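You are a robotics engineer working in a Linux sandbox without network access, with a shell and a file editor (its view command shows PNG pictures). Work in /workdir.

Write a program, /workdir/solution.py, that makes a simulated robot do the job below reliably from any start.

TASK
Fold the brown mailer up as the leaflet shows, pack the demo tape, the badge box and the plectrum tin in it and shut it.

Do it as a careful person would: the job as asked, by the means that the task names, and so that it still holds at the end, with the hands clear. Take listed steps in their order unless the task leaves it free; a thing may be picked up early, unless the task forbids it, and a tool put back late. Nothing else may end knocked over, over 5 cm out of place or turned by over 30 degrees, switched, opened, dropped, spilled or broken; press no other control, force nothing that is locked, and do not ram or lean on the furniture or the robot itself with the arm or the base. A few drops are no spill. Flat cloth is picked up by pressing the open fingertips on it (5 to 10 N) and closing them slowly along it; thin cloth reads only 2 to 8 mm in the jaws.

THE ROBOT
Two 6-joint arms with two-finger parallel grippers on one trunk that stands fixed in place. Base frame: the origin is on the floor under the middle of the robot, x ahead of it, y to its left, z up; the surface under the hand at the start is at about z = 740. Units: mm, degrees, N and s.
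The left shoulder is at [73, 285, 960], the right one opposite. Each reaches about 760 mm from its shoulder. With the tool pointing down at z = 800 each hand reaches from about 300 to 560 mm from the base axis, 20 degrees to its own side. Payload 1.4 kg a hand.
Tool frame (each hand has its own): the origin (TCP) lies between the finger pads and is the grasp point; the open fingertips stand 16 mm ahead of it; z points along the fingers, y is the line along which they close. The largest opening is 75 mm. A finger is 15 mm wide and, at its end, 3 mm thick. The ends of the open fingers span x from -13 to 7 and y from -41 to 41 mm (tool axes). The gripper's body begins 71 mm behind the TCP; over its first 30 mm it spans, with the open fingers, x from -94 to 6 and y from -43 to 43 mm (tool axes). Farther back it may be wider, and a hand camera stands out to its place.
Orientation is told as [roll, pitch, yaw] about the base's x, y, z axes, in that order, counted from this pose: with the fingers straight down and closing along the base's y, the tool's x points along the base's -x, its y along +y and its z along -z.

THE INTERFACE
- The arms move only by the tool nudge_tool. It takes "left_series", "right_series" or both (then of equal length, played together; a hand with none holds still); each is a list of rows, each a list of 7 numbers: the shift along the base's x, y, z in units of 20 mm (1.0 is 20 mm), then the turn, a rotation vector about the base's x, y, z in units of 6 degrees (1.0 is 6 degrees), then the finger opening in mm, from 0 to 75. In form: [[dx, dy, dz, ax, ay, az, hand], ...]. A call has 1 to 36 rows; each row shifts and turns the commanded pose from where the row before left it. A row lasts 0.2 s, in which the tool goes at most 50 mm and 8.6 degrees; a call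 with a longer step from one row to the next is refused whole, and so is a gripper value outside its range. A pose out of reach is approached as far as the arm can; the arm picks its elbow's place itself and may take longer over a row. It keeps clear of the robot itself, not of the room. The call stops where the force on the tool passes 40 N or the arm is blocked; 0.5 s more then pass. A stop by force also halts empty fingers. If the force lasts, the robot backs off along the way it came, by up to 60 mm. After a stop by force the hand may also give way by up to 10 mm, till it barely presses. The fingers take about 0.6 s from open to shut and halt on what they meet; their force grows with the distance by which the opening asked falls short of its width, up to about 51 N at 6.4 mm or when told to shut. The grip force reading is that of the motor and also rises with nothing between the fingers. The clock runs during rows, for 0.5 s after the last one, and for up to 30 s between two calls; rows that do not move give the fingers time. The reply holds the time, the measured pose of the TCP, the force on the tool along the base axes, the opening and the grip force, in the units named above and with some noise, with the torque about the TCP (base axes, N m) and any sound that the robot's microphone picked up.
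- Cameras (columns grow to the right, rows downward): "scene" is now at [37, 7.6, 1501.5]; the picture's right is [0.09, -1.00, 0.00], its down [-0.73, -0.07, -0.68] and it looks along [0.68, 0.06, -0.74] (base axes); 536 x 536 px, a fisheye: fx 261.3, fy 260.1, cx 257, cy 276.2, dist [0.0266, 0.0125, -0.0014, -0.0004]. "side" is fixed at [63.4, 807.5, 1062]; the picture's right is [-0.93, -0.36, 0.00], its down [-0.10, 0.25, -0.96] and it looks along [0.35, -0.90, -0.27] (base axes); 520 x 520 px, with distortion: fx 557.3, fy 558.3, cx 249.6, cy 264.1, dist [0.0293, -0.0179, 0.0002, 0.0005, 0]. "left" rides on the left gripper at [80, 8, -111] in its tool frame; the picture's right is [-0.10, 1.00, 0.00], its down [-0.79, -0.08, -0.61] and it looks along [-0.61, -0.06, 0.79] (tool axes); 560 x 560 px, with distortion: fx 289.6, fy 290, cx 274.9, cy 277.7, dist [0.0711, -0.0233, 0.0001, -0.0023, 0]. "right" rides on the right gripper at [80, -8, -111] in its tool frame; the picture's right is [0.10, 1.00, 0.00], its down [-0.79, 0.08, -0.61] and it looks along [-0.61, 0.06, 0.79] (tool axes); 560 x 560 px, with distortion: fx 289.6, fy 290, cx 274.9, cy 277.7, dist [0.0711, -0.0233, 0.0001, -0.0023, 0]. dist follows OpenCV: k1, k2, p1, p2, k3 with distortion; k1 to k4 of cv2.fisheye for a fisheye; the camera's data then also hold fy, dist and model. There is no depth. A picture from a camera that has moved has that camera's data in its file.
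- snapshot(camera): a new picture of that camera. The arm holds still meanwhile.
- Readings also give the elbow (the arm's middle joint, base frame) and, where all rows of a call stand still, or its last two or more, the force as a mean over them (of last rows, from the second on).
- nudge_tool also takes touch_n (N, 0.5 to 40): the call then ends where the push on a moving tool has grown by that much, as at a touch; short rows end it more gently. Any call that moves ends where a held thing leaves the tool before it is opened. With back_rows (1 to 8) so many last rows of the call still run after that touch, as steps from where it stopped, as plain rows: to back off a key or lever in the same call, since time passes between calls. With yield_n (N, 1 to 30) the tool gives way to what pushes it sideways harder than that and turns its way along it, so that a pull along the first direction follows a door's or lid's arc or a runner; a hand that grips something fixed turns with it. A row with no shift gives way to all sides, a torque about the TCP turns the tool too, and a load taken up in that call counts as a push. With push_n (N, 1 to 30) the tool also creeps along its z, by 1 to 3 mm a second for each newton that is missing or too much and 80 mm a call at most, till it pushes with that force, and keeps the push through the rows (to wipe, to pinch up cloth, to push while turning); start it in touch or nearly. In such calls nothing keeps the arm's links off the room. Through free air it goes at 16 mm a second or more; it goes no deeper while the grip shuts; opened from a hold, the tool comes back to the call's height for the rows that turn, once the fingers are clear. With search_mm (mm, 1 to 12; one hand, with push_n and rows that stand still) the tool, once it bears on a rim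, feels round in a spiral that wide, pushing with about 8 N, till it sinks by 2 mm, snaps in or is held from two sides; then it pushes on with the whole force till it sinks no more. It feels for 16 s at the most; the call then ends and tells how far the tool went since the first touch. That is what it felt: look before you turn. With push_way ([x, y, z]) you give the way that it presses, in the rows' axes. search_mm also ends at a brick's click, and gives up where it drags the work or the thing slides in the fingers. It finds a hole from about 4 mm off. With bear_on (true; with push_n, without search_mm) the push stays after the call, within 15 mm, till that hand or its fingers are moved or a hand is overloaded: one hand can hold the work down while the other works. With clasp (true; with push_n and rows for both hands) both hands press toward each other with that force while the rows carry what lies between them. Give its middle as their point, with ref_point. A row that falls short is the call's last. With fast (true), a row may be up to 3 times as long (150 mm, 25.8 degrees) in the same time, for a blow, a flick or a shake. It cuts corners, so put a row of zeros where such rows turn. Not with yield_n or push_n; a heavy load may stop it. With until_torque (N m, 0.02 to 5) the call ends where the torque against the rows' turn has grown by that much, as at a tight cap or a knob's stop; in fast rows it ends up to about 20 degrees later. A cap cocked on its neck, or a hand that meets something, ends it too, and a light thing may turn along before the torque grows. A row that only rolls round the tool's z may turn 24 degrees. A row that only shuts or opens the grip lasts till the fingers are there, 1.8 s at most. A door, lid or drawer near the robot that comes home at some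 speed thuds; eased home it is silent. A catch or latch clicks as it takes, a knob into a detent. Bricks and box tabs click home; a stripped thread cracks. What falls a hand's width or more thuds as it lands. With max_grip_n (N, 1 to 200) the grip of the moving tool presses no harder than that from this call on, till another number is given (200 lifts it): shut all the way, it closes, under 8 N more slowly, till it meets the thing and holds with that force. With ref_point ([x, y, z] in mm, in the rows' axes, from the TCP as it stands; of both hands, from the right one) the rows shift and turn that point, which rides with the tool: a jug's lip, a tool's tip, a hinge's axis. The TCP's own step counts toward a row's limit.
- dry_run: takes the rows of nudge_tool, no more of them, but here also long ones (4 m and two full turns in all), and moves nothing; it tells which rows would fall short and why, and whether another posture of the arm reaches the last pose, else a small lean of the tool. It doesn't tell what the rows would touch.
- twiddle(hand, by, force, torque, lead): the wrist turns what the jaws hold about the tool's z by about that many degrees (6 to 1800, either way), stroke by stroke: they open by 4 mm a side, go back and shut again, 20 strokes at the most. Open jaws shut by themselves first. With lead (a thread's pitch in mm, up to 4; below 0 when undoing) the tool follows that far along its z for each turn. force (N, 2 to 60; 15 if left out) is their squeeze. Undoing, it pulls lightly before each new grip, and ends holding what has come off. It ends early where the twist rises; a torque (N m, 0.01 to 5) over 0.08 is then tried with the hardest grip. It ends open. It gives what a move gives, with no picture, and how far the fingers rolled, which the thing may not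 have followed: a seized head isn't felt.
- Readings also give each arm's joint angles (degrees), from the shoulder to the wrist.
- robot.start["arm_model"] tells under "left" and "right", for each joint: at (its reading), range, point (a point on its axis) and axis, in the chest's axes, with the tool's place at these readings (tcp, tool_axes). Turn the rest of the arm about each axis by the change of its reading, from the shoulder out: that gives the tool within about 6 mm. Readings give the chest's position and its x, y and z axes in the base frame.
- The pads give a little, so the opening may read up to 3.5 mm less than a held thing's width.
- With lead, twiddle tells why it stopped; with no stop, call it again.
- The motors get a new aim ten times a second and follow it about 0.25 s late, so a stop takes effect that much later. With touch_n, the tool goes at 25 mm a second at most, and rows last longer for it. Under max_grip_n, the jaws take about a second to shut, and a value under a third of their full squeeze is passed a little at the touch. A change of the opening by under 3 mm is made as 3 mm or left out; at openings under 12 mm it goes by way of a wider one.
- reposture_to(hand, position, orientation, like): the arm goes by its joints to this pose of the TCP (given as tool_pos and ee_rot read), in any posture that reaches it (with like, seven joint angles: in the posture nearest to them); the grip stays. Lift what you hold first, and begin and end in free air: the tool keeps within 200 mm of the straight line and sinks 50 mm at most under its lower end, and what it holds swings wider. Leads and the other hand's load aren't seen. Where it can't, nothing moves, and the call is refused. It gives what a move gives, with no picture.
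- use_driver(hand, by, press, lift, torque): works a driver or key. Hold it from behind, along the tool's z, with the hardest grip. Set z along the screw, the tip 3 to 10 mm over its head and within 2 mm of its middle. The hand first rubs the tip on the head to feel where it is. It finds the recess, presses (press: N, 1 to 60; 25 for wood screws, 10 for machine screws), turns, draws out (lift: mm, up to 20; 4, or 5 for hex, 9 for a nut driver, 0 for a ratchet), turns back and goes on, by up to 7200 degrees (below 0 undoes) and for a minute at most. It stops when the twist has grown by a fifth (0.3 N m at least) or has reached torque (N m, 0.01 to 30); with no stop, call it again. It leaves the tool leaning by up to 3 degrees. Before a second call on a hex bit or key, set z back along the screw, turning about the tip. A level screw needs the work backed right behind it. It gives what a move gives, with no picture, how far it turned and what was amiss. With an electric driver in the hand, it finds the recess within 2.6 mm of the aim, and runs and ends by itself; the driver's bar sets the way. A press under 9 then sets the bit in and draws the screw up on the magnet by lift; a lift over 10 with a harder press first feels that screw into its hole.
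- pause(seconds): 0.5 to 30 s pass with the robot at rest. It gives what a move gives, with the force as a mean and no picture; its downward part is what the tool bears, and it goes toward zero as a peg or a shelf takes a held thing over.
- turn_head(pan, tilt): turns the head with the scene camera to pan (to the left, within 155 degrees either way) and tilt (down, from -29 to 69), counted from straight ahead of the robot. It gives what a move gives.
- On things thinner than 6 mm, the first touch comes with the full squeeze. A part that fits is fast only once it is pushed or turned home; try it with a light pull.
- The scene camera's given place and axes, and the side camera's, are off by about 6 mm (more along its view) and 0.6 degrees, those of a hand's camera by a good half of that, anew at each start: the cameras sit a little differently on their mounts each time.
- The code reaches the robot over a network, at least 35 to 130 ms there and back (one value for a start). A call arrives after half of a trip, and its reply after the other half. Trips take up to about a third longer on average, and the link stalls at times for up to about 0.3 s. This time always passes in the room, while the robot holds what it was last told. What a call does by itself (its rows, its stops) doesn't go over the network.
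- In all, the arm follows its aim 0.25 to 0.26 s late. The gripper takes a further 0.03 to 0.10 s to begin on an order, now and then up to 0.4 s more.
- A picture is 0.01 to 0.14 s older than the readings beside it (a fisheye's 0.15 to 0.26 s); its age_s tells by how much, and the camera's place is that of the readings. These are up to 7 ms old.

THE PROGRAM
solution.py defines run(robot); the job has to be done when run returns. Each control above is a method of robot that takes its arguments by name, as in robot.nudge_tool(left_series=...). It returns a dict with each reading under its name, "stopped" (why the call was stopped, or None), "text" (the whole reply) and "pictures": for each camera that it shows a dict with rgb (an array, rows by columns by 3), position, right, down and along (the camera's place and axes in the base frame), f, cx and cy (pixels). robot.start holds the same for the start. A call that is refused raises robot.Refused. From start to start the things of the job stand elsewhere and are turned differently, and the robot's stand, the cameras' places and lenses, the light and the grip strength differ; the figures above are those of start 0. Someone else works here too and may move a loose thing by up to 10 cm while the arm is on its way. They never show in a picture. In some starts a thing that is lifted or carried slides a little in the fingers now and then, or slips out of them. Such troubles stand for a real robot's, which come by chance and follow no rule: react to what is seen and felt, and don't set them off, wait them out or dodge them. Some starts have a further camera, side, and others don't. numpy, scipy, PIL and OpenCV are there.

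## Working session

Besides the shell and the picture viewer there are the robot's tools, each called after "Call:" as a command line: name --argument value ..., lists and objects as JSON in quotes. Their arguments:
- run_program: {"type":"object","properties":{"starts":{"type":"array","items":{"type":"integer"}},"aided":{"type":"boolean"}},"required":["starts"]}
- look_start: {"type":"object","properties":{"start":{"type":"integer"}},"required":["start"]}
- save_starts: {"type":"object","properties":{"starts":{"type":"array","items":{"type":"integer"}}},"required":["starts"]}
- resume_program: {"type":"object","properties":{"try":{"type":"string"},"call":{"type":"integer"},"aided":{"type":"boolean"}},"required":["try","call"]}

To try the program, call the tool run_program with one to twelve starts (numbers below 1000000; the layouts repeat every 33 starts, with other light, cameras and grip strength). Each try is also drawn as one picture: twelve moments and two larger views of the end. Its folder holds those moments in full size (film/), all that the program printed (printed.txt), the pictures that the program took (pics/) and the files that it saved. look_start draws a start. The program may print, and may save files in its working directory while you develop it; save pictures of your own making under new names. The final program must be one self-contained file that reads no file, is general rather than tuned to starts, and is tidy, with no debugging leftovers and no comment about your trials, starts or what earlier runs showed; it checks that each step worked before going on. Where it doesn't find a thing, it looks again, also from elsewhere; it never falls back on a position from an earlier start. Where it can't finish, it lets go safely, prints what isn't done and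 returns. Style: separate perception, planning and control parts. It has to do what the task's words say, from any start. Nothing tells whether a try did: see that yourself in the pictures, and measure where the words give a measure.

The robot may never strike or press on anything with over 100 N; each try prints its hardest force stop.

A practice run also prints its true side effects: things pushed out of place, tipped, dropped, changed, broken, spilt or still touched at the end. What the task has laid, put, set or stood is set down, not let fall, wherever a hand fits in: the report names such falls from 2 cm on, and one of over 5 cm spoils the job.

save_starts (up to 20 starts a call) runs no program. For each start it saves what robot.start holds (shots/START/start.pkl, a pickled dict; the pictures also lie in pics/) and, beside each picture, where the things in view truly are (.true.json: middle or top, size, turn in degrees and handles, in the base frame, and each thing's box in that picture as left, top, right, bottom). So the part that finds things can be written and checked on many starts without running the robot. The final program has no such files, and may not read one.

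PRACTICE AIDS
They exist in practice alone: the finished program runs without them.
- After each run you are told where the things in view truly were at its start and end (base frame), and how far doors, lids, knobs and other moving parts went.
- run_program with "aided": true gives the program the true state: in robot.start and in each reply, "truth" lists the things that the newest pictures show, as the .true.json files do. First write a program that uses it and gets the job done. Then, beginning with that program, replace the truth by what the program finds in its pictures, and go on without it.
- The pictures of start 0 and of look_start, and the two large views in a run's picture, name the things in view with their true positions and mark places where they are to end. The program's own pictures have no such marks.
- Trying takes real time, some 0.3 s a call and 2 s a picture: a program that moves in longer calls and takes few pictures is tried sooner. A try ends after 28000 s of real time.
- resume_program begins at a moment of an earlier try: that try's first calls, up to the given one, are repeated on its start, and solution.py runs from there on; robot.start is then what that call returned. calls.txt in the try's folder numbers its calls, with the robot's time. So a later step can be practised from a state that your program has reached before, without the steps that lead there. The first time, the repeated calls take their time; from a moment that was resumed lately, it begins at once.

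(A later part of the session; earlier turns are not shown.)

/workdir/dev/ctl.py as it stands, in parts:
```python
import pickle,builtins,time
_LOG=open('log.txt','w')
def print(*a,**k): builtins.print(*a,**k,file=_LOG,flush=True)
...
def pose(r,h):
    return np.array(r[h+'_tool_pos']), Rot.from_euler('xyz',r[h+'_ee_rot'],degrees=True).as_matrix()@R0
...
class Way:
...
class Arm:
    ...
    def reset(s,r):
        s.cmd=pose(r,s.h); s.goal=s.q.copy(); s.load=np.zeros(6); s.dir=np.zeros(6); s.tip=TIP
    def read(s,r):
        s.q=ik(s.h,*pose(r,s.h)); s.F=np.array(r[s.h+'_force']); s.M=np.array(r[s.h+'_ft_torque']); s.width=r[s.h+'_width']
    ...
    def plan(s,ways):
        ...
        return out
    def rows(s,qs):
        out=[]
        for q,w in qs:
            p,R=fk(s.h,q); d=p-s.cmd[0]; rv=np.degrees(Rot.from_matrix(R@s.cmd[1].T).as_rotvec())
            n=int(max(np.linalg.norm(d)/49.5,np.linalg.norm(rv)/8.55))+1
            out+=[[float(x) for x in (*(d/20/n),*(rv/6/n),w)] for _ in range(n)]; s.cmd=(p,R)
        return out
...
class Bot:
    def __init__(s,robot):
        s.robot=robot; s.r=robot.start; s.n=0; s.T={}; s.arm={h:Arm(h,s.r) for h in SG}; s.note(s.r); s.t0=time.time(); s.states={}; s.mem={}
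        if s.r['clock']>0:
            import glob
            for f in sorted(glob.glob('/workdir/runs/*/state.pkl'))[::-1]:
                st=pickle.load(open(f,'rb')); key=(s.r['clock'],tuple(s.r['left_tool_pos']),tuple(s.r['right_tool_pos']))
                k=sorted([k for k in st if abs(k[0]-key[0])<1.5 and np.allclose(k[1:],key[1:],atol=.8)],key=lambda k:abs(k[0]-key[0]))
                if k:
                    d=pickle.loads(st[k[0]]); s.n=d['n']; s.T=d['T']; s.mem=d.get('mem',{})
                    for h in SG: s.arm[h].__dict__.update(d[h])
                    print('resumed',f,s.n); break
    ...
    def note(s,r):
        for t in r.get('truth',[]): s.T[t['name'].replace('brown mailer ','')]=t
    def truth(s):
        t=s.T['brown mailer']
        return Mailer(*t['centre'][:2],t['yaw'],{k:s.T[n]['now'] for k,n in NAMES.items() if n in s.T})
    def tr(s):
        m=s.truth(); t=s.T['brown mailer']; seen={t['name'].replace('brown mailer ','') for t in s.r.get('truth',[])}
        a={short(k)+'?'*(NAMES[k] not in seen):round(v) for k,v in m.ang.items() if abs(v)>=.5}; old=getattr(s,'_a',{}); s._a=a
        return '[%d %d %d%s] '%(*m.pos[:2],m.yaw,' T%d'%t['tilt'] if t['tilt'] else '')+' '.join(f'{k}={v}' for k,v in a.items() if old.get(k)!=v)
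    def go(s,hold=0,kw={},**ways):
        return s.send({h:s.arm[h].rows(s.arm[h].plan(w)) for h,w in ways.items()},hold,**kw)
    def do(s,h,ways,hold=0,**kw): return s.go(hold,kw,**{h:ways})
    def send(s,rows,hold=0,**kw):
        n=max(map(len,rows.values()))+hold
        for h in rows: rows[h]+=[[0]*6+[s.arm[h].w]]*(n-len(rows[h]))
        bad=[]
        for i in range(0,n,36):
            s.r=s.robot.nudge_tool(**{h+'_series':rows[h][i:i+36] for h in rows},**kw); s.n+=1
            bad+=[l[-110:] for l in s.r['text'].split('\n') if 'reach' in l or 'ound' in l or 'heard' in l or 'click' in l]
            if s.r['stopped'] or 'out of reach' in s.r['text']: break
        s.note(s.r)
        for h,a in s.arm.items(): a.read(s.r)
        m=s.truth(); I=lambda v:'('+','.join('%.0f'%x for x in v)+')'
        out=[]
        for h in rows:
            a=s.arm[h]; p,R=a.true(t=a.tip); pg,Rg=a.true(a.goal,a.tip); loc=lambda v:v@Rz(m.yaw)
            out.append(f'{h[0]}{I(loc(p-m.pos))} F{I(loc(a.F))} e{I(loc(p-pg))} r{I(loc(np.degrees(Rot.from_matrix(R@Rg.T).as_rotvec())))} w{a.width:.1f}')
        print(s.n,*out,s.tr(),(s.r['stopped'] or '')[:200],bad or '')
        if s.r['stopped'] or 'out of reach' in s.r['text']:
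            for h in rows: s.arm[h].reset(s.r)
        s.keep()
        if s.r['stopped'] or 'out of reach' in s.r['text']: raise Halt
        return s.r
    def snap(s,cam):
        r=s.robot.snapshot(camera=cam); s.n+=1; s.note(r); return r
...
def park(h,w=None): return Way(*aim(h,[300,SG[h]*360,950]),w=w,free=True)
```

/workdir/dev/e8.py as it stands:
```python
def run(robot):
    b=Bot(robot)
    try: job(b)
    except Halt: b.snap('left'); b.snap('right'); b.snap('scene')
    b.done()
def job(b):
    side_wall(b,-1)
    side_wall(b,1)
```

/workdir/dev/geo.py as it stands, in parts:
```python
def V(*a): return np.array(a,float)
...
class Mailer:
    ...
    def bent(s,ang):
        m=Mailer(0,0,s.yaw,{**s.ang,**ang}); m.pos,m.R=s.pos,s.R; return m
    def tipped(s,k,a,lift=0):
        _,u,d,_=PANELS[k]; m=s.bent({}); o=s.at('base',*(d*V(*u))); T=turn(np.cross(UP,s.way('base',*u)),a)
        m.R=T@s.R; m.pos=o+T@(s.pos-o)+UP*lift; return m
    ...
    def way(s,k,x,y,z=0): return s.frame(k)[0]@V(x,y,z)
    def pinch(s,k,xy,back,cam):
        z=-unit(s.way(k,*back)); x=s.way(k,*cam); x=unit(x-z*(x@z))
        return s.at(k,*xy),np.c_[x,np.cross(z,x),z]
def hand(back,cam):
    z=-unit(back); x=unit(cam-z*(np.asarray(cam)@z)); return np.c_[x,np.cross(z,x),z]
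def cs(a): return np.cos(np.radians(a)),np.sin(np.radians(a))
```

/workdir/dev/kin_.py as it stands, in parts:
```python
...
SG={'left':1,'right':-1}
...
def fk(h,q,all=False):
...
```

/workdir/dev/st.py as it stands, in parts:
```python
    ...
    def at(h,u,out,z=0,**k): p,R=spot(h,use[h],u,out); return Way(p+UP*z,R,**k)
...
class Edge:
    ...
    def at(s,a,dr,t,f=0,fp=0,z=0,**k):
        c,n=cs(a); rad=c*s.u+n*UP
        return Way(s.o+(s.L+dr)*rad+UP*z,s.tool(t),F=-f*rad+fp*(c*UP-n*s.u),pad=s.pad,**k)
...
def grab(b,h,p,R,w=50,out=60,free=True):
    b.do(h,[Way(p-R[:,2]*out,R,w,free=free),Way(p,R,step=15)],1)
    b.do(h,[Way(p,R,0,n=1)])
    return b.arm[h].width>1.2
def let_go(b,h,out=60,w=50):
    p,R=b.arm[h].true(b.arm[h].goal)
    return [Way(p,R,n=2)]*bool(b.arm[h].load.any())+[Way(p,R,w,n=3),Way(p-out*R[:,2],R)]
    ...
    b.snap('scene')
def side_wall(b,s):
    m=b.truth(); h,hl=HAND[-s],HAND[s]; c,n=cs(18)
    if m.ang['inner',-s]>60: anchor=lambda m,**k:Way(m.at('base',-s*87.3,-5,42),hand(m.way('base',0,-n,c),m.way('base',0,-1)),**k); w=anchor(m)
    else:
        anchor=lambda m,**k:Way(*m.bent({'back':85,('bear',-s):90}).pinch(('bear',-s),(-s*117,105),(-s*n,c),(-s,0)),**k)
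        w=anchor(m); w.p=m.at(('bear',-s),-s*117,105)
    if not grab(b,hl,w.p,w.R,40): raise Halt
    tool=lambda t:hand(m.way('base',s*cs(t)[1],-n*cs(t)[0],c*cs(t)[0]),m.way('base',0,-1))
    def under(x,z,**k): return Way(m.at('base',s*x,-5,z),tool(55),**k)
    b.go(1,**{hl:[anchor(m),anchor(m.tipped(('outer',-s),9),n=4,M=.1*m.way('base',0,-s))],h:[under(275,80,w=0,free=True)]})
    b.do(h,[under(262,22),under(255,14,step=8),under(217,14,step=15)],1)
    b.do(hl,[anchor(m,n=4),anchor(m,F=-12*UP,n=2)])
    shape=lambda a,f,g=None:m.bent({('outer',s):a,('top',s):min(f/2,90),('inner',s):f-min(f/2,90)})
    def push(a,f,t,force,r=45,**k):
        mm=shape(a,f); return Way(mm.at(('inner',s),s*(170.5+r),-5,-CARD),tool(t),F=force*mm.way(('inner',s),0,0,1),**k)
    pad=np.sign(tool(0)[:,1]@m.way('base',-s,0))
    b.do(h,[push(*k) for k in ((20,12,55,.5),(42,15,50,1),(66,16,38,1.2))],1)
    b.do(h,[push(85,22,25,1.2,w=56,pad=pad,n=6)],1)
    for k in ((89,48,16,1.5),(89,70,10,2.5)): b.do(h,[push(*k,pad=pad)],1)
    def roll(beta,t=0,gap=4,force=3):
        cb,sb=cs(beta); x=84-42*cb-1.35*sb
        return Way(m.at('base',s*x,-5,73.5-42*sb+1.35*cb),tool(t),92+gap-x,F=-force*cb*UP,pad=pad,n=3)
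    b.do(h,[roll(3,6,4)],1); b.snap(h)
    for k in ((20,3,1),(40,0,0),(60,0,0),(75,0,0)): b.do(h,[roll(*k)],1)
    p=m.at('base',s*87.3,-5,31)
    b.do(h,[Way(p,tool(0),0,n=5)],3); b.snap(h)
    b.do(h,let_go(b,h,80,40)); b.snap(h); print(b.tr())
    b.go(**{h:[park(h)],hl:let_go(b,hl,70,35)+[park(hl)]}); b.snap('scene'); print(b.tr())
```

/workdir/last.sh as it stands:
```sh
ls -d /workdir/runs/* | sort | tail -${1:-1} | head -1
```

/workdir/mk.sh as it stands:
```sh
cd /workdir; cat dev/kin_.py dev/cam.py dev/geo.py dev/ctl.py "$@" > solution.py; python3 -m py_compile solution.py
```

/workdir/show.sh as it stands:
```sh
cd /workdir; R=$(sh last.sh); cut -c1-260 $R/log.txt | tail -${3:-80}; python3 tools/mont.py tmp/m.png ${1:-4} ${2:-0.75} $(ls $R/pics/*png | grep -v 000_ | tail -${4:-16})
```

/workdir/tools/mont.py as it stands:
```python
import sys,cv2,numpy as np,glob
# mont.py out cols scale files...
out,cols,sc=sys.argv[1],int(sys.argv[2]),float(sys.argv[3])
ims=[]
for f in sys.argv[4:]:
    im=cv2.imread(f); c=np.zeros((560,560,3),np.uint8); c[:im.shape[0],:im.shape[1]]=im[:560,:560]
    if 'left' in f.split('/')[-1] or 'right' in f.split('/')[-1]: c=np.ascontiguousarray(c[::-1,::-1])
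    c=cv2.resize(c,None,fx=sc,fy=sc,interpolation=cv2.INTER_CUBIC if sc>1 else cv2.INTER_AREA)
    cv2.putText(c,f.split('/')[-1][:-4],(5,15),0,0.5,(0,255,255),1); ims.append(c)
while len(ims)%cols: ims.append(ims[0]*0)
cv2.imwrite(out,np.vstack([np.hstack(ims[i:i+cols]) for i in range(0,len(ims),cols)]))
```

View /workdir/tmp/m.png

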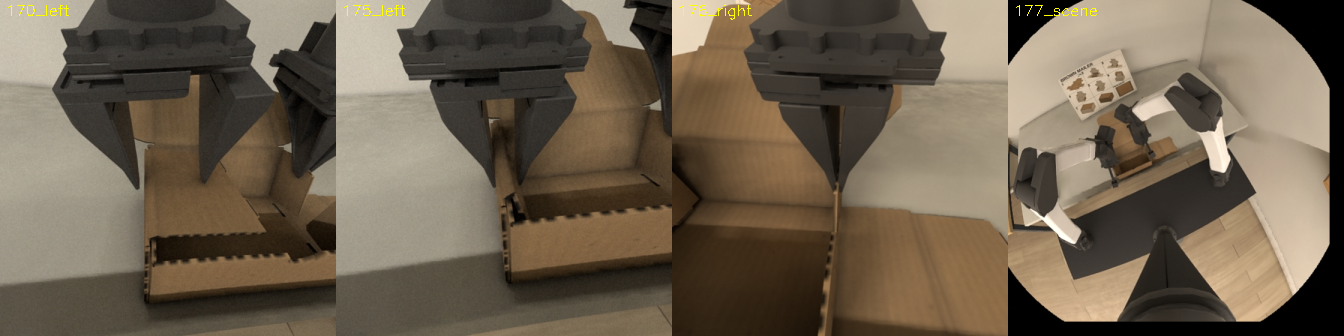

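```bash
cd /workdir; python3 - <<'E'
s=open('dev/ctl.py').read()
s=s.replace("if s.r['stopped'] or 'out of reach' in s.r['text']: raise Halt","if (s.r['stopped'] and 'held thing' not in s.r['stopped']) or 'out of reach' in s.r['text']: raise Halt")
open('dev/ctl.py','w').write(s)
s=open('/workdir/dev/e8.py').read()
s=s[:s.index('def job')]+'''def job(b):
    s=-1; m=b.truth(); h,hl=HAND[-s],HAND[s]; c,n=cs(18)
    R=hand(m.way('base',0,-n,c),m.way('base',0,-1))
    p=m.at('base',s*87.3,-5,33)
    b.do(h,[Way(p,R,0,n=5)],3); print(b.r['text'][:600]); b.snap(h)
    b.do(h,[Way(p,R,0,F=-12*UP,n=5)],3); b.snap(h)
    b.do(h,let_go(b,h,80,40)); b.snap(h); print(b.tr())
    b.go(**{h:[park(h)],hl:let_go(b,hl,70,35)+[park(hl)]}); b.snap('scene'); print(b.tr())
'''
open('/workdir/dev/e8.py','w').write(s)
E
sh mk.sh dev/st.py dev/e8.py
```

```text
(no output)
```

Call:
resume_program --try "041_start31" --call 128 --aided true

```text
start 31: the program ran to its end; ended at 355 s after 8 calls; force stops 0; side effects: none; picture: runs/042_start31/film.png
truly, at the start (base frame, mm): brown mailer middle [425.0, -23.0, 741.0], turned -86.0 degrees; demo tape middle [535.0, 317.0, 775.0], turned -55.0 degrees; brown mailer inside top [429.0, -23.0, 743.0], turned -86.0 degrees; badge box middle [358.0, -341.0, 749.0], turned 90.0 degrees; plectrum tin middle [563.0, -209.0, 748.0], turned 96.0 degrees; brown mailer left front ear middle [326.0, 82.0, 741.0], turned to -0.0 degrees (shut 90.0, open 0.0); brown mailer left outer wall middle [416.0, 104.0, 741.0], turned to -0.0 degrees (shut 90.0, open 0.0); brown mailer left wall top middle [413.0, 144.0, 741.0], turned to 0.0 degrees (shut 90.0, open 0.0); brown mailer front wall middle [333.0, -30.0, 741.0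], turned to -0.0 degrees (shut 90.0, open 0.0); brown mailer left inner wall middle [410.0, 183.0, 741.0], turned to 0.0 degrees (shut 90.0, open 0.0); brown mailer right front ear middle [342.0, -142.0, 741.0], turned to -0.0 degrees (shut 90.0, open 0.0); brown mailer right inner wall middle [441.0, -229.0, 741.0], turned to 0.0 degrees (shut 90.0, open 0.0); brown mailer right wall top middle [438.0, -190.0, 741.0], turned to 0.0 degrees (shut 90.0, open 0.0); brown mailer right outer wall middle [435.0, -150.0, 741.0], turned to -0.0 degrees (shut 90.0, open 0.0); brown mailer left back ear middle [508.0, 96.0, 741.0], turned to 0.0 degrees (shut 90.0, open 0.0); brown mailer back wall middle [518.0, -16.0, 741.0], turned to -0.0 degrees (shut 90.0, open 0.0)
truly, at the end (base frame, mm): brown mailer middle [350.0, 3.0, 741.0], turned -91.0 degrees; demo tape middle [377.0, 469.0, 775.0], turned 21.0 degrees; brown mailer inside top [354.0, 3.0, 743.0], turned -91.0 degrees; badge box middle [341.0, -495.0, 749.0], turned -180.0 degrees; plectrum tin middle [445.0, -492.0, 748.0], turned 0.0 degrees; brown mailer left wall top middle [352.0, 140.0, 801.0], turned to 36.1 degrees (shut 90.0, open 0.0); brown mailer right inner wall middle [346.0, -204.0, 743.0], turned to 0.4 degrees (shut 90.0, open 0.0); brown mailer left inner wall middle [352.0, 107.0, 818.0], turned to 70.8 degrees (shut 90.0, open 0.0); brown mailer right wall top middle [347.0, -164.0, 742.0], turned to -0.1 degrees (shut 90.0, open 0.0); brown mailer left outer wall middle [352.0, 117.0, 770.0], turned to 50.5 degrees (shut 90.0, open 0.0); brown mailer right lid wing middle [472.0, -106.0, 838.0], turned to -1.3 degrees (shut 90.0, open 0.0); brown mailer left front ear middle [315.0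, 91.0, 780.0], turned to 89.6 degrees (shut 90.0, open 0.0); brown mailer right outer wall middle [348.0, -125.0, 742.0], turned to 0.4 degrees (shut 90.0, open 0.0); brown mailer left lid wing middle [476.0, 107.0, 838.0], turned to -1.4 degrees (shut 90.0, open 0.0); brown mailer right front ear middle [312.0, -84.0, 780.0], turned to 90.2 degrees (shut 90.0, open 0.0); brown mailer right back ear middle [390.0, -85.0, 782.0], turned to 90.6 degrees (shut 90.0, open 0.0)
truly, parts that move: brown mailer left front ear turns from 90 (shut) to 0 (open) degrees: -0 at the start, -0 to 98 on the way, 89.6 at the end; brown mailer left outer wall turns from 90 (shut) to 0 (open) degrees: -0 at the start, -0 to 91.4 on the way, 50.5 at the end; brown mailer left wall top turns from 90 (shut) to 0 (open) degrees: 0 at the start, -0.5 to 70.1 on the way, 36.1 at the end; brown mailer front wall turns from 90 (shut) to 0 (open) degrees: -0 at the start, -0 to 81.5 on the way, 81.3 at the end; brown mailer left inner wall turns from 90 (shut) to 0 (open) degrees: 0 at the start, 0 to 122.5 on the way, 70.8 at the end; brown mailer right front ear turns from 90 (shut) to 0 (open) degrees: -0 at the start, -0 to 90.3 on the way, 90.2 at the end; brown mailer right inner wall turns from 90 (shut) to 0 (open) degrees: 0 at the start, 0 to 0.5 on the way, 0.4 at the end; brown mailer right wall top turns from 90 (shut) to 0 (open) degrees: 0 at the start, -0.1 to 0 on the way, -0.1 at the end
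```

```bash
cd /workdir; sh show.sh 4 0.6 70 12
```

```text
resumed /workdir/runs/041_start31/state.pkl 128
129 l(-88,4,39) F(1,4,3) e(3,8,6) r(1,-1,0) w8.1 [344 -7 -88] front=81 back=79 lid?=-44 fear+=90 bear+=94 outer+=1 wing+=-1 fear-=90 bear-=90 outer-=90 top-=57 inner-=122 wing-?=-1  
clock: 346.1
left_tool_pos: [336.5, 74.4, 798.9]
left_ee_rot: [-3.1, -19.9, 1.6]
left_force: [3.8, -1.2, 3.1]
left_mean force: [3.86, -1.32, 3.48]
left_ft_torque: [0.43, 0.57, 0.13]
left_width: 8.1
left_grip_force: 58.1
left_joint angles: [39.7, 23.2, 0.0, 120.5, 19.1, 100.6, 39.2]
left_elbow: [155.1, 221.1, 1202.9]
right_tool_pos: [373.9, -83.0, 814.3]
right_ee_rot: [1.3, -15.5, -0.8]
right_force: [-1.6, -0.1, 1.5]
right_mean force: [-1.55, 0.29, 1.5]
right_ft_torque: [-0.15, -0.63, 0.02]
right_width: 1.9
right_grip_force: 58.1
right_joint angles: [34.4, 28.6, 0.0, 107.1, 30.8, 97.8, 34.1]
ri
131 l(-88,2,37) F(2,4,13) e(2,6,4) r(1,-1,0) w8.1 [344 -7 -88]   
133 l(-89,-24,109) F(-1,1,-0) e(-1,-2,0) r(-0,0,-0) w40.0 [339 -4 -87 T1] front?=81 bear+=95 bear-=87 outer-=51 top-=36 inner-=71  
[339 -4 -87 T1] 
135 l(-355,-58,207) F(-1,0,-1) e(1,-2,-1) r(-0,-0,-0) w40.0 r(345,-22,230) F(-1,0,-1) e(-19,22,22) r(6,2,-1) w35.0 [350 3 -91] back?=79 bear+=91 bear-?=87 outer-=50 wing-=-1  
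[350 3 -91] 
END [350 3 -91] front?=81 back?=79 lid?=-44 fear+=90 bear+=91 wing+=-1 fear-=90 bear-?=87 outer-=50 top-=36 inner-=71 wing-=-1 real 20 sim 355
```

View /workdir/tmp/m.png

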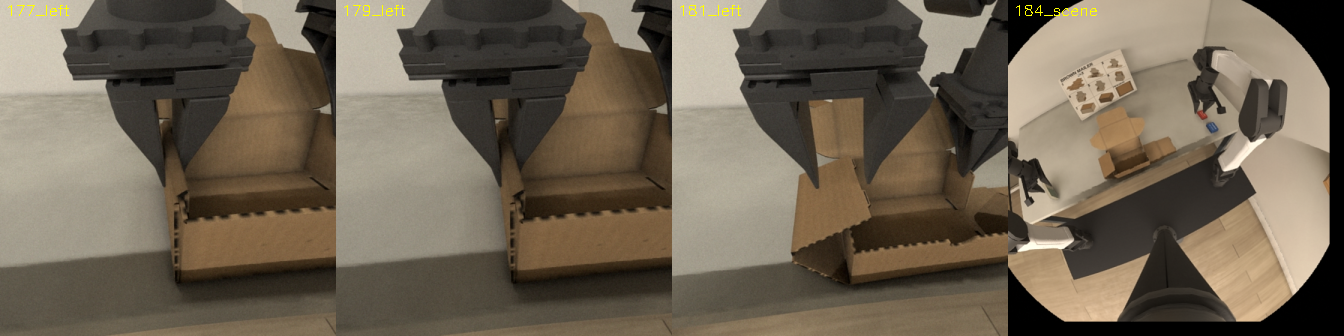

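```bash
cd /workdir; python3 - <<'E'
s=open('/workdir/dev/e8.py').read()
s=s[:s.index('def job')]+'''def job(b):
    s=-1; m=b.truth(); h,hl=HAND[-s],HAND[s]; c,n=cs(36)
    R=hand(m.way('base',0,-n,c),m.way('base',0,-1))
    def at(z,w,f=0,**k): return Way(m.at('base',s*(91.8-max(w,9)/2),25,z),R,w,F=-f*UP,at=m.at('base',s*87,-25,75),**k)
    b.do(h,[at(32,18,step=8)],1); b.snap(h)
    b.do(h,[at(22,18,2,step=4)],1)
    b.do(h,[at(18,18,8,step=4)],1)
    b.do(h,[at(18,12,14,n=4)],2); b.snap(h)
    b.do(h,[at(18,8.5,14,n=4)],2)
    b.do(h,[at(18,8.5,22,n=4)],2)
    b.do(h,[at(18,0,22,n=4)],2); b.snap(h)
    b.do(h,[at(18,0,0,n=3),at(18,30,n=3),at(90,30)]); b.snap(h); print(b.tr())
'''
open('/workdir/dev/e8.py','w').write(s)
s=open('dev/ctl.py').read()
s=s.replace("'ound' in l or 'heard' in l or 'click' in l","'ound' in l or 'heard' in l or 'click' in l or 'snap' in l")
open('dev/ctl.py','w').write(s)
E
sh mk.sh dev/st.py dev/e8.py
```

```text
(no output)
```

Call:
resume_program --try "041_start31" --call 128 --aided true

```text
start 31: the program ran to its end; ended at 353 s after 11 calls; force stops 0; side effects: mo box right back ear is still touched; mo box left side is still touched; mo box left inner is still touched; mo box left roll is still touched; picture: runs/043_start31/film.png
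truly, at the start (base frame, mm): brown mailer middle [425.0, -23.0, 741.0], turned -86.0 degrees; demo tape middle [535.0, 317.0, 775.0], turned -55.0 degrees; brown mailer inside top [429.0, -23.0, 743.0], turned -86.0 degrees; badge box middle [358.0, -341.0, 749.0], turned 90.0 degrees; plectrum tin middle [563.0, -209.0, 748.0], turned 96.0 degrees; brown mailer left front ear middle [326.0, 82.0, 741.0], turned to -0.0 degrees (shut 90.0, open 0.0); brown mailer left outer wall middle [416.0, 104.0, 741.0], turned to -0.0 degrees (shut 90.0, open 0.0); brown mailer left wall top middle [413.0, 144.0, 741.0], turned to 0.0 degrees (shut 90.0, open 0.0); brown mailer front wall middle [333.0, -30.0, 741.0], turned to -0.0 degrees (shut 90.0, open 0.0); brown mailer left inner wall middle [410.0, 183.0, 741.0], turned to 0.0 degrees (shut 90.0, open 0.0); brown mailer right front ear middle [342.0, -142.0, 741.0], turned to -0.0 degrees (shut 90.0, open 0.0); brown mailer right inner wall middle [441.0, -229.0, 741.0], turned to 0.0 degrees (shut 90.0, open 0.0); brown mailer right wall top middle [438.0, -190.0, 741.0], turned to 0.0 degrees (shut 90.0, open 0.0); brown mailer right outer wall middle [435.0, -150.0, 741.0], turned to -0.0 degrees (shut 90.0, open 0.0); brown mailer left back ear middle [508.0, 96.0, 741.0], turned to 0.0 degrees (shut 90.0, open 0.0); brown mailer back wall middle [518.0, -16.0, 741.0], turned to -0.0 degrees (shut 90.0, open 0.0)
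truly, at the end (base frame, mm): brown mailer middle [354.0, -6.0, 742.0], turned -90.0 degrees; demo tape middle [377.0, 469.0, 775.0], turned 21.0 degrees; brown mailer inside top [358.0, -6.0, 744.0], turned -90.0 degrees; badge box middle [341.0, -495.0, 749.0], turned -180.0 degrees; plectrum tin middle [445.0, -492.0, 748.0], turned 0.0 degrees; brown mailer left outer wall middle [355.0, 85.0, 778.0], turned to 90.4 degrees (shut 90.0, open 0.0); brown mailer left inner wall middle [355.0, 79.0, 782.0], turned to 122.2 degrees (shut 90.0, open 0.0); brown mailer right back ear middle [391.0, -92.0, 782.0], turned to 92.2 degrees (shut 90.0, open 0.0); brown mailer left back ear middle [392.0, 82.0, 780.0], turned to 90.0 degrees (shut 90.0, open 0.0); brown mailer left front ear middle [318.0, 82.0, 780.0], turned to 89.9 degrees (shut 90.0, open 0.0); brown mailer left wall top middle [355.0, 82.0, 816.0], turned to 57.3 degrees (shut 90.0, open 0.0); brown mailer right front ear middle [317.0, -92.0, 781.0], turned to 90.2 degrees (shut 90.0, open 0.0); brown mailer right outer wall middle [354.0, -133.0, 743.0], turned to 0.5 degrees (shut 90.0, open 0.0); brown mailer right lid wing middle [467.0, -112.0, 847.0], turned to -1.3 degrees (shut 90.0, open 0.0); brown mailer back wall middle [417.0, -6.0, 778.0], turned to 80.3 degrees (shut 90.0, open 0.0); brown mailer front wall middle [292.0, -5.0, 778.0], turned to 81.4 degrees (shut 90.0, open 0.0)
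truly, parts that move: brown mailer left front ear turns from 90 (shut) to 0 (open) degrees: -0 at the start, -0 to 90.6 on the way, 89.9 at the end; brown mailer left outer wall turns from 90 (shut) to 0 (open) degrees: -0 at the start, -0 to 90.4 on the way, 90.4 at the end; brown mailer left wall top turns from 90 (shut) to 0 (open) degrees: 0 at the start, 0 to 57.3 on the way, 57.3 at the end; brown mailer front wall turns from 90 (shut) to 0 (open) degrees: -0 at the start, -0 to 81.4 on the way, 81.4 at the end; brown mailer left inner wall turns from 90 (shut) to 0 (open) degrees: 0 at the start, 0 to 123.2 on the way, 122.2 at the end; brown mailer right front ear turns from 90 (shut) to 0 (open) degrees: -0 at the start, -0 to 90.3 on the way, 90.2 at the end; brown mailer right inner wall turns from 90 (shut) to 0 (open) degrees: 0 at the start, 0 to 0 on the way, 0 at the end; brown mailer right wall top turns from 90 (shut) to 0 (open) degrees: 0 at the start, 0 to 0 on the way, 0 at the end
```

```bash
cd /workdir; sh show.sh 4 0.6 70 12
```

```text
resumed /workdir/runs/041_start31/state.pkl 128
129 l(-85,7,37) F(-2,-2,7) e(-2,-8,5) r(-2,1,-1) w18.0 [349 -4 -92] front=81 back=79 lid?=-44 fear+=90 bear+=91 outer+=1 wing+=-1 fear-=90 bear-=90 outer-=90 top-=56 inner-=111 wing-?=-1  
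131 l(-86,7,36) F(0,-1,2) e(-1,-7,14) r(-1,1,-1) w18.0 [350 -5 -92] fear-=89 inner-=112 stopped in row 1 (left hand): the held thing left the tool; the commanded pose is now the measured one 
132 l(-86,11,16) F(0,-0,5) e(-3,-1,-2) r(0,0,0) w17.4 [352 -3 -92] outer+=0 fear-=90 top-=54 inner-=118  
133 l(-88,12,17) F(-1,-0,1) e(-2,1,-2) r(0,1,-0) w11.5 [354 -4 -91] back=80 inner-=123 stopped in row 3 (left hand): the held thing left the tool; the commanded pose is now the measured one 
135 l(-89,12,16) F(1,1,0) e(-1,0,-2) r(0,1,-0) w8.4 [354 -5 -91] bear+=92 top-=57 inner-=122 stopped in row 5 (left hand): the held thing left the tool; the commanded pose is now the measured one 
136 l(-90,10,14) F(2,-0,12) e(-1,-3,-4) r(-0,1,-0) w8.4 [354 -6 -90]   ["ed as far as the arm can: row 4 (row 4: the arm would meet the robot's body; short by 13.0 mm and 3.0 degrees)"]
END [354 -6 -90] front=81 back=80 lid?=-44 fear+=90 bear+=92 outer+=0 wing+=-1 fear-=90 bear-=90 outer-=90 top-=57 inner-=122 wing-?=-1 real 23 sim 353
```

View /workdir/tmp/m.png

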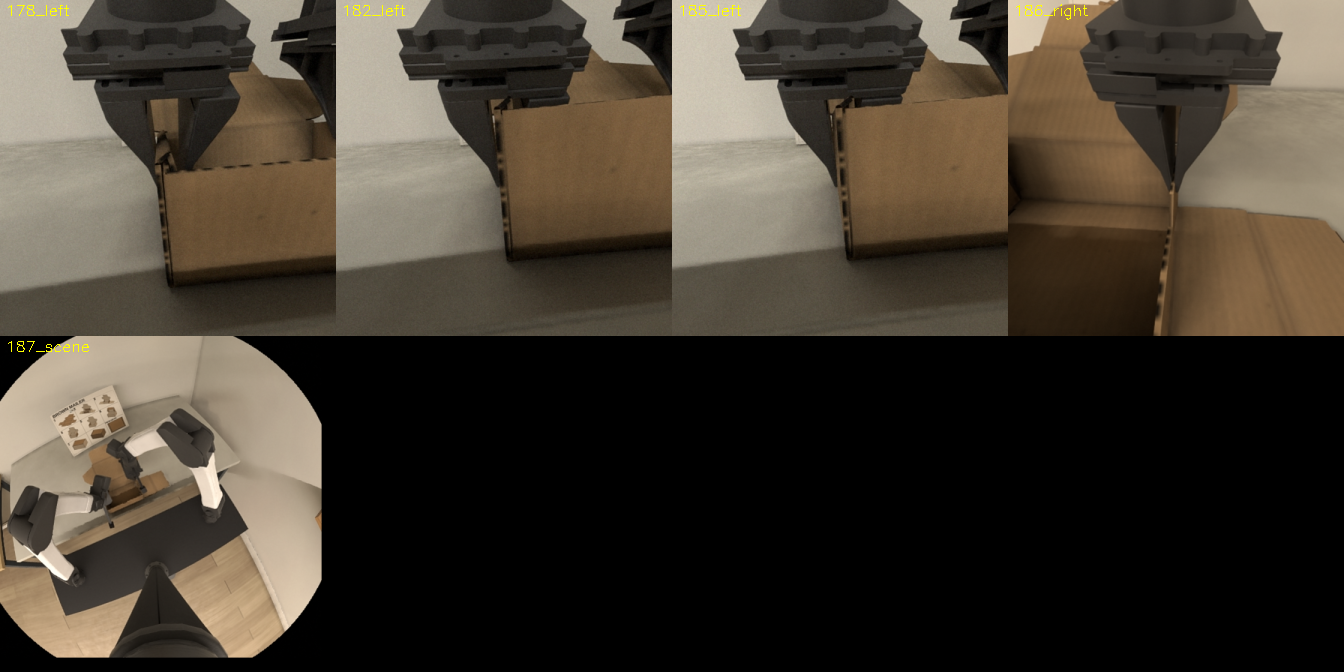

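```bash
cd /workdir; python3 - <<'E'
s=open('dev/ctl.py').read()
a=s.index("    def rows(s,qs):"); b=s.index("NAMES={")
s=s[:a]+'''    def poses(s,qs):
        out=[]; p0,Ra=s.cmd
        for p,R,w in qs:
            rv=Rot.from_matrix(R@Ra.T).as_rotvec(); n=int(max(np.linalg.norm(p-p0)/49.5,np.degrees(np.linalg.norm(rv))/8.55))+1
            out+=[(p0+(p-p0)*k/n,Rot.from_rotvec(rv*k/n).as_matrix()@Ra,w) for k in range(1,n+1)]; p0,Ra=p,R
        return out
    def rows(s,ps):
        out=[]
        for p,R,w in ps:
            out.append([float(x) for x in (*((p-s.cmd[0])/20),*(np.degrees(Rot.from_matrix(R@s.cmd[1].T).as_rotvec())/6),w)]); s.cmd=(p,R)
        return out
'''+s[b:]
a=s.index("    def go(s,hold=0"); b=s.index("        s.note(s.r)\n        for h,a in")
s=s[:a]+'''    def do(s,h,ways,hold=0,**kw): return s.go(hold,kw,**{h:ways})
    def go(s,hold=0,kw={},**ways):
        todo={h:[(*fk(h,q),w) for q,w in s.arm[h].plan(ws)] for h,ws in ways.items()}; rows=ways; bad=[]; extra=hold
        for h in todo:
            for p,R,w in todo[h]:
                c=p+R@V(88,0,-122)
                if c[0]<185 and c[2]<872 and abs(c[1])<420: bad=['CAM',c]
        while todo:
            todo={h:s.arm[h].poses(ps) for h,ps in todo.items()}; n=max(map(len,todo.values()))+extra; extra=0
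            todo={h:ps+ps[-1:]*(n-len(ps)) for h,ps in todo.items()}; before={h:(*a.cmd,a.w) for h,a in s.arm.items()}
            s.r=s.robot.nudge_tool(**{h+'_series':s.arm[h].rows(ps[:36]) for h,ps in todo.items()},**kw); s.n+=1; stop=s.r['stopped']
            bad+=[l[-110:] for l in s.r['text'].split('\\n') if 'reach' in l or 'ound' in l or 'heard' in l or 'click' in l]
            if 'out of reach' in s.r['text'] or stop and 'held thing' not in stop: break
            k=36
            if stop:
                k=min(int(re.search(r'row (\\d+)',stop).group(1)),n); bad.append(f'left@{k}')
                todo={h:todo[h][k:] or todo[h][-1:] if h in todo else [before[h]] for h in SG}
                for h,a in s.arm.items(): a.cmd=pose(s.r,h)
                if len(bad)>12: break
            else: todo={h:ps[k:] for h,ps in todo.items() if ps[k:]}
'''+s[b:]
s=s.replace("import pickle,builtins,time","import pickle,builtins,time,re")
s=s.replace("            for h in rows: s.arm[h].reset(s.r)","            for h in SG: s.arm[h].reset(s.r)")
open('dev/ctl.py','w').write(s)
s=open('dev/st.py').read()
a=s.index('def side_wall')
s=s[:a]+'''def side_wall(b,s):
    m=b.truth(); h,hl=HAND[-s],HAND[s]; c,n=cs(20)
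    if m.ang['inner',-s]>60: anchor=lambda m,**k:Way(m.at('base',-s*87.3,-5,42),hand(m.way('base',0,-n,c),m.way('base',0,-1)),**k); w=anchor(m)
    else:
        anchor=lambda m,**k:Way(*m.bent({'back':85,('bear',-s):90}).pinch(('bear',-s),(-s*117,105),(-s*n,c),(-s,0)),**k)
        w=anchor(m); w.p=m.at(('bear',-s),-s*117,105)
    if not grab(b,hl,w.p,w.R,40): raise Halt
    m=Mailer(385,0,-90,m.ang)
    def tool(t,f=18): c,n=cs(f); return hand(m.way('base',s*cs(t)[1],-n*cs(t)[0],c*cs(t)[0]),m.way('base',0,-1))
    def under(x,z,**k): return Way(m.at('base',s*x,-5,z),tool(55),**k)
    b.go(1,**{hl:[anchor(m,step=12),anchor(m.tipped(('outer',-s),9),n=4,M=.1*m.way('base',0,-s))],h:[under(275,80,w=0,free=True)]})
    b.do(h,[under(262,22),under(255,14,step=8),under(217,14,step=15)],1)
    b.do(hl,[anchor(m,n=4),anchor(m,F=-12*UP,n=2)])
    m=b.truth()
    shape=lambda a,f,g=None:m.bent({('outer',s):a,('top',s):min(f*.7,70),('inner',s):f-min(f*.7,70)})
    def push(a,f,t,force,y=-5,lean=18,**k):
        mm=shape(a,f); return Way(mm.at(('inner',s),s*215.5,y,-CARD),tool(t,lean),F=force*mm.way(('inner',s),0,0,1),**k)
    pad=np.sign(tool(0)[:,1]@m.way('base',-s,0))
    b.do(h,[push(20,12,55,.5),push(42,15,50,1,5,25),push(66,16,38,1.2,15,35),push(85,22,25,1.2,22,45,w=56,pad=pad,n=6)],1)
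    b.do(h,[push(*k,22,45,pad=pad) for k in ((89,48,16,1.5),(89,70,10,2.5))],1)
    def roll(beta,r,t=0,gap=0,force=3):
        cb,sb=cs(beta); x=84.5-r*cb-1.35*sb
        return Way(m.at('base',s*x,22,76-r*sb+1.35*cb),tool(t,45),92+gap-x,F=-force*cb*UP,pad=pad,n=3)
    b.do(h,[roll(3,42,6,4),roll(20,42,3,1),roll(40,44),roll(58,50)],1)
    def at(z,w,f=0,**k): return Way(m.at('base',s*(91.8-max(w,9)/2),22,z),tool(0,45),w,F=-f*UP,at=m.at('base',s*87,-40,75),**k)
    b.do(h,[at(24,24,2,n=4),at(18,24,6,n=3)],1)
    b.do(h,[at(17,16,12,n=4)],2); b.snap(h)
    b.do(h,[at(16,8.5,14,n=4)],2)
    b.do(h,[at(16,8.5,22,n=4)],2)
    b.do(h,[at(16,0,22,n=4)],2); b.snap(h)
    b.do(h,[at(17,0,0,n=3),at(18,30,n=3),at(95,30)]); b.snap(h); print(b.tr())
    b.go(**{h:[park(h)],hl:let_go(b,hl,70,35)+[park(hl)]}); b.snap('scene'); print(b.tr())
'''
open('dev/st.py','w').write(s)
s=open('/workdir/dev/e8.py').read()
s=s[:s.index('def job')]+'''def job(b):
    side_wall(b,-1)
    if b.truth().ang['outer',-1]>80: side_wall(b,1)
'''
open('/workdir/dev/e8.py','w').write(s)
E
sh mk.sh dev/st.py dev/e8.py
```

```text
(no output)
```

Call:
resume_program --try "039_start31" --call 113 --aided true

```text
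start 31: the program ran to its end; ended at 356 s after 19 calls; force stops 0; side effects: none; picture: runs/044_start31/film.png
truly, at the start (base frame, mm): brown mailer middle [425.0, -23.0, 741.0], turned -86.0 degrees; demo tape middle [535.0, 317.0, 775.0], turned -55.0 degrees; brown mailer inside top [429.0, -23.0, 743.0], turned -86.0 degrees; badge box middle [358.0, -341.0, 749.0], turned 90.0 degrees; plectrum tin middle [563.0, -209.0, 748.0], turned 96.0 degrees; brown mailer left front ear middle [326.0, 82.0, 741.0], turned to -0.0 degrees (shut 90.0, open 0.0); brown mailer left outer wall middle [416.0, 104.0, 741.0], turned to -0.0 degrees (shut 90.0, open 0.0); brown mailer left wall top middle [413.0, 144.0, 741.0], turned to 0.0 degrees (shut 90.0, open 0.0); brown mailer front wall middle [333.0, -30.0, 741.0], turned to -0.0 degrees (shut 90.0, open 0.0); brown mailer left inner wall middle [410.0, 183.0, 741.0], turned to 0.0 degrees (shut 90.0, open 0.0); brown mailer right front ear middle [342.0, -142.0, 741.0], turned to -0.0 degrees (shut 90.0, open 0.0); brown mailer right inner wall middle [441.0, -229.0, 741.0], turned to 0.0 degrees (shut 90.0, open 0.0); brown mailer right wall top middle [438.0, -190.0, 741.0], turned to 0.0 degrees (shut 90.0, open 0.0); brown mailer right outer wall middle [435.0, -150.0, 741.0], turned to -0.0 degrees (shut 90.0, open 0.0); brown mailer left back ear middle [508.0, 96.0, 741.0], turned to 0.0 degrees (shut 90.0, open 0.0); brown mailer back wall middle [518.0, -16.0, 741.0], turned to -0.0 degrees (shut 90.0, open 0.0)
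truly, at the end (base frame, mm): brown mailer middle [426.0, 22.0, 741.0], turned -110.0 degrees; demo tape middle [377.0, 469.0, 775.0], turned 21.0 degrees; brown mailer inside top [430.0, 21.0, 743.0], turned -110.0 degrees; badge box middle [341.0, -495.0, 749.0], turned -180.0 degrees; plectrum tin middle [445.0, -492.0, 748.0], turned 0.0 degrees; brown mailer right inner wall middle [355.0, -172.0, 742.0], turned to 0.4 degrees (shut 90.0, open 0.0); brown mailer right wall top middle [369.0, -135.0, 742.0], turned to -0.1 degrees (shut 90.0, open 0.0); brown mailer left front ear middle [423.0, 119.0, 780.0], turned to 85.5 degrees (shut 90.0, open 0.0); brown mailer left inner wall middle [498.0, 216.0, 742.0], turned to 0.5 degrees (shut 90.0, open 0.0); brown mailer right lid wing middle [500.0, -119.0, 842.0], turned to -1.3 degrees (shut 90.0, open 0.0); brown mailer left wall top middle [484.0, 179.0, 742.0], turned to -0.5 degrees (shut 90.0, open 0.0); brown mailer right outer wall middle [382.0, -98.0, 742.0], turned to 0.1 degrees (shut 90.0, open 0.0); brown mailer left outer wall middle [470.0, 142.0, 742.0], turned to 0.4 degrees (shut 90.0, open 0.0); brown mailer right back ear middle [432.0, -81.0, 781.0], turned to 73.1 degrees (shut 90.0, open 0.0); brown mailer right front ear middle [362.0, -47.0, 780.0], turned to 90.3 degrees (shut 90.0, open 0.0); brown mailer front wall middle [368.0, 43.0, 777.0], turned to 81.5 degrees (shut 90.0, open 0.0)
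truly, parts that move: brown mailer left front ear turns from 90 (shut) to 0 (open) degrees: -0 at the start, -0 to 98.6 on the way, 85.5 at the end; brown mailer left outer wall turns from 90 (shut) to 0 (open) degrees: -0 at the start, -0 to 0.6 on the way, 0.4 at the end; brown mailer left wall top turns from 90 (shut) to 0 (open) degrees: 0 at the start, -0.5 to 0 on the way, -0.5 at the end; brown mailer front wall turns from 90 (shut) to 0 (open) degrees: -0 at the start, -0 to 91.6 on the way, 81.5 at the end; brown mailer left inner wall turns from 90 (shut) to 0 (open) degrees: 0 at the start, 0 to 0.5 on the way, 0.5 at the end; brown mailer right front ear turns from 90 (shut) to 0 (open) degrees: -0 at the start, -0 to 90.3 on the way, 90.3 at the end; brown mailer right inner wall turns from 90 (shut) to 0 (open) degrees: 0 at the start, 0 to 0.5 on the way, 0.4 at the end; brown mailer right wall top turns from 90 (shut) to 0 (open) degrees: 0 at the start, -0.1 to 0 on the way, -0.1 at the end
```

```bash
cd /workdir; sh show.sh 4 0.6 70 8 | tail -n +5
```

```text
117 l(-167,-116,13) F(-2,1,-0) e(-0,-2,-1) r(-0,0,0) w0.0 [420 19 -113 T3] front?=82 lid?=-44 fear-=90  
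118 r(100,32,48) F(3,-1,10) e(-6,2,-3) r(0,1,-2) w2.2 [426 22 -111] back=78 bear+=70 outer-=1  
119 l(-80,17,123) F(-1,1,-0) e(5,-5,-1) r(-1,-1,-1) w56.1 [426 22 -111] bear-=88 top-?=0 inner-?=0 wing-=-1  
120 l(-43,8,85) F(-1,-1,-0) e(3,-14,-11) r(-3,0,-1) w56.1 [426 22 -111] front=81  
121 l(-59,10,24) F(-0,0,-0) e(-3,-12,-11) r(-3,0,-0) w34.1 [426 22 -111] bear+=71 top-=0 wing-?=-1  
122 l(-80,16,15) F(1,-1,6) e(-1,-6,-3) r(-1,0,-0) w24.2 [426 22 -111] front=85 back=79 bear-=89  
123 l(-82,20,14) F(1,1,11) e(2,-2,-3) r(0,0,-1) w16.1 [426 22 -111] front=88 fear-=95 bear-=94  
125 l(-84,23,14) F(2,2,11) e(3,1,-2) r(1,0,-1) w8.1 [426 22 -111] front=90 fear-=99 bear-=98  
126 l(-84,19,9) F(1,3,17) e(3,-3,-7) r(-0,-0,-1) w8.1 [426 22 -111] front=92 bear-=99  
127 l(-90,20,9) F(0,-1,19) e(-3,-2,-7) r(-0,1,-0) w1.9 [426 22 -111] fear-=90 bear-=90  
129 l(-78,20,95) F(-1,0,-2) e(-1,-2,0) r(-0,0,-0) w30.1 [426 22 -111] front=82 fear-=86 bear-=88 top-?=0 wing-=-1  
[426 22 -111] 
131 l(-275,-234,208) F(-0,0,-0) e(-1,0,-0) r(-0,-0,-0) w30.1 r(400,13,209) F(0,1,-0) e(-2,1,0) r(-0,0,-0) w35.3 [426 22 -110] back?=79 bear+=73 bear-?=88 top-=0 inner-=0 wing-?=-1  
[426 22 -110] 
END [426 22 -110] front=82 back?=79 lid?=-44 fear+=90 bear+=73 wing+=-1 fear-=86 bear-?=88 top-=0 inner-=0 wing-?=-1 real 61 sim 356
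```

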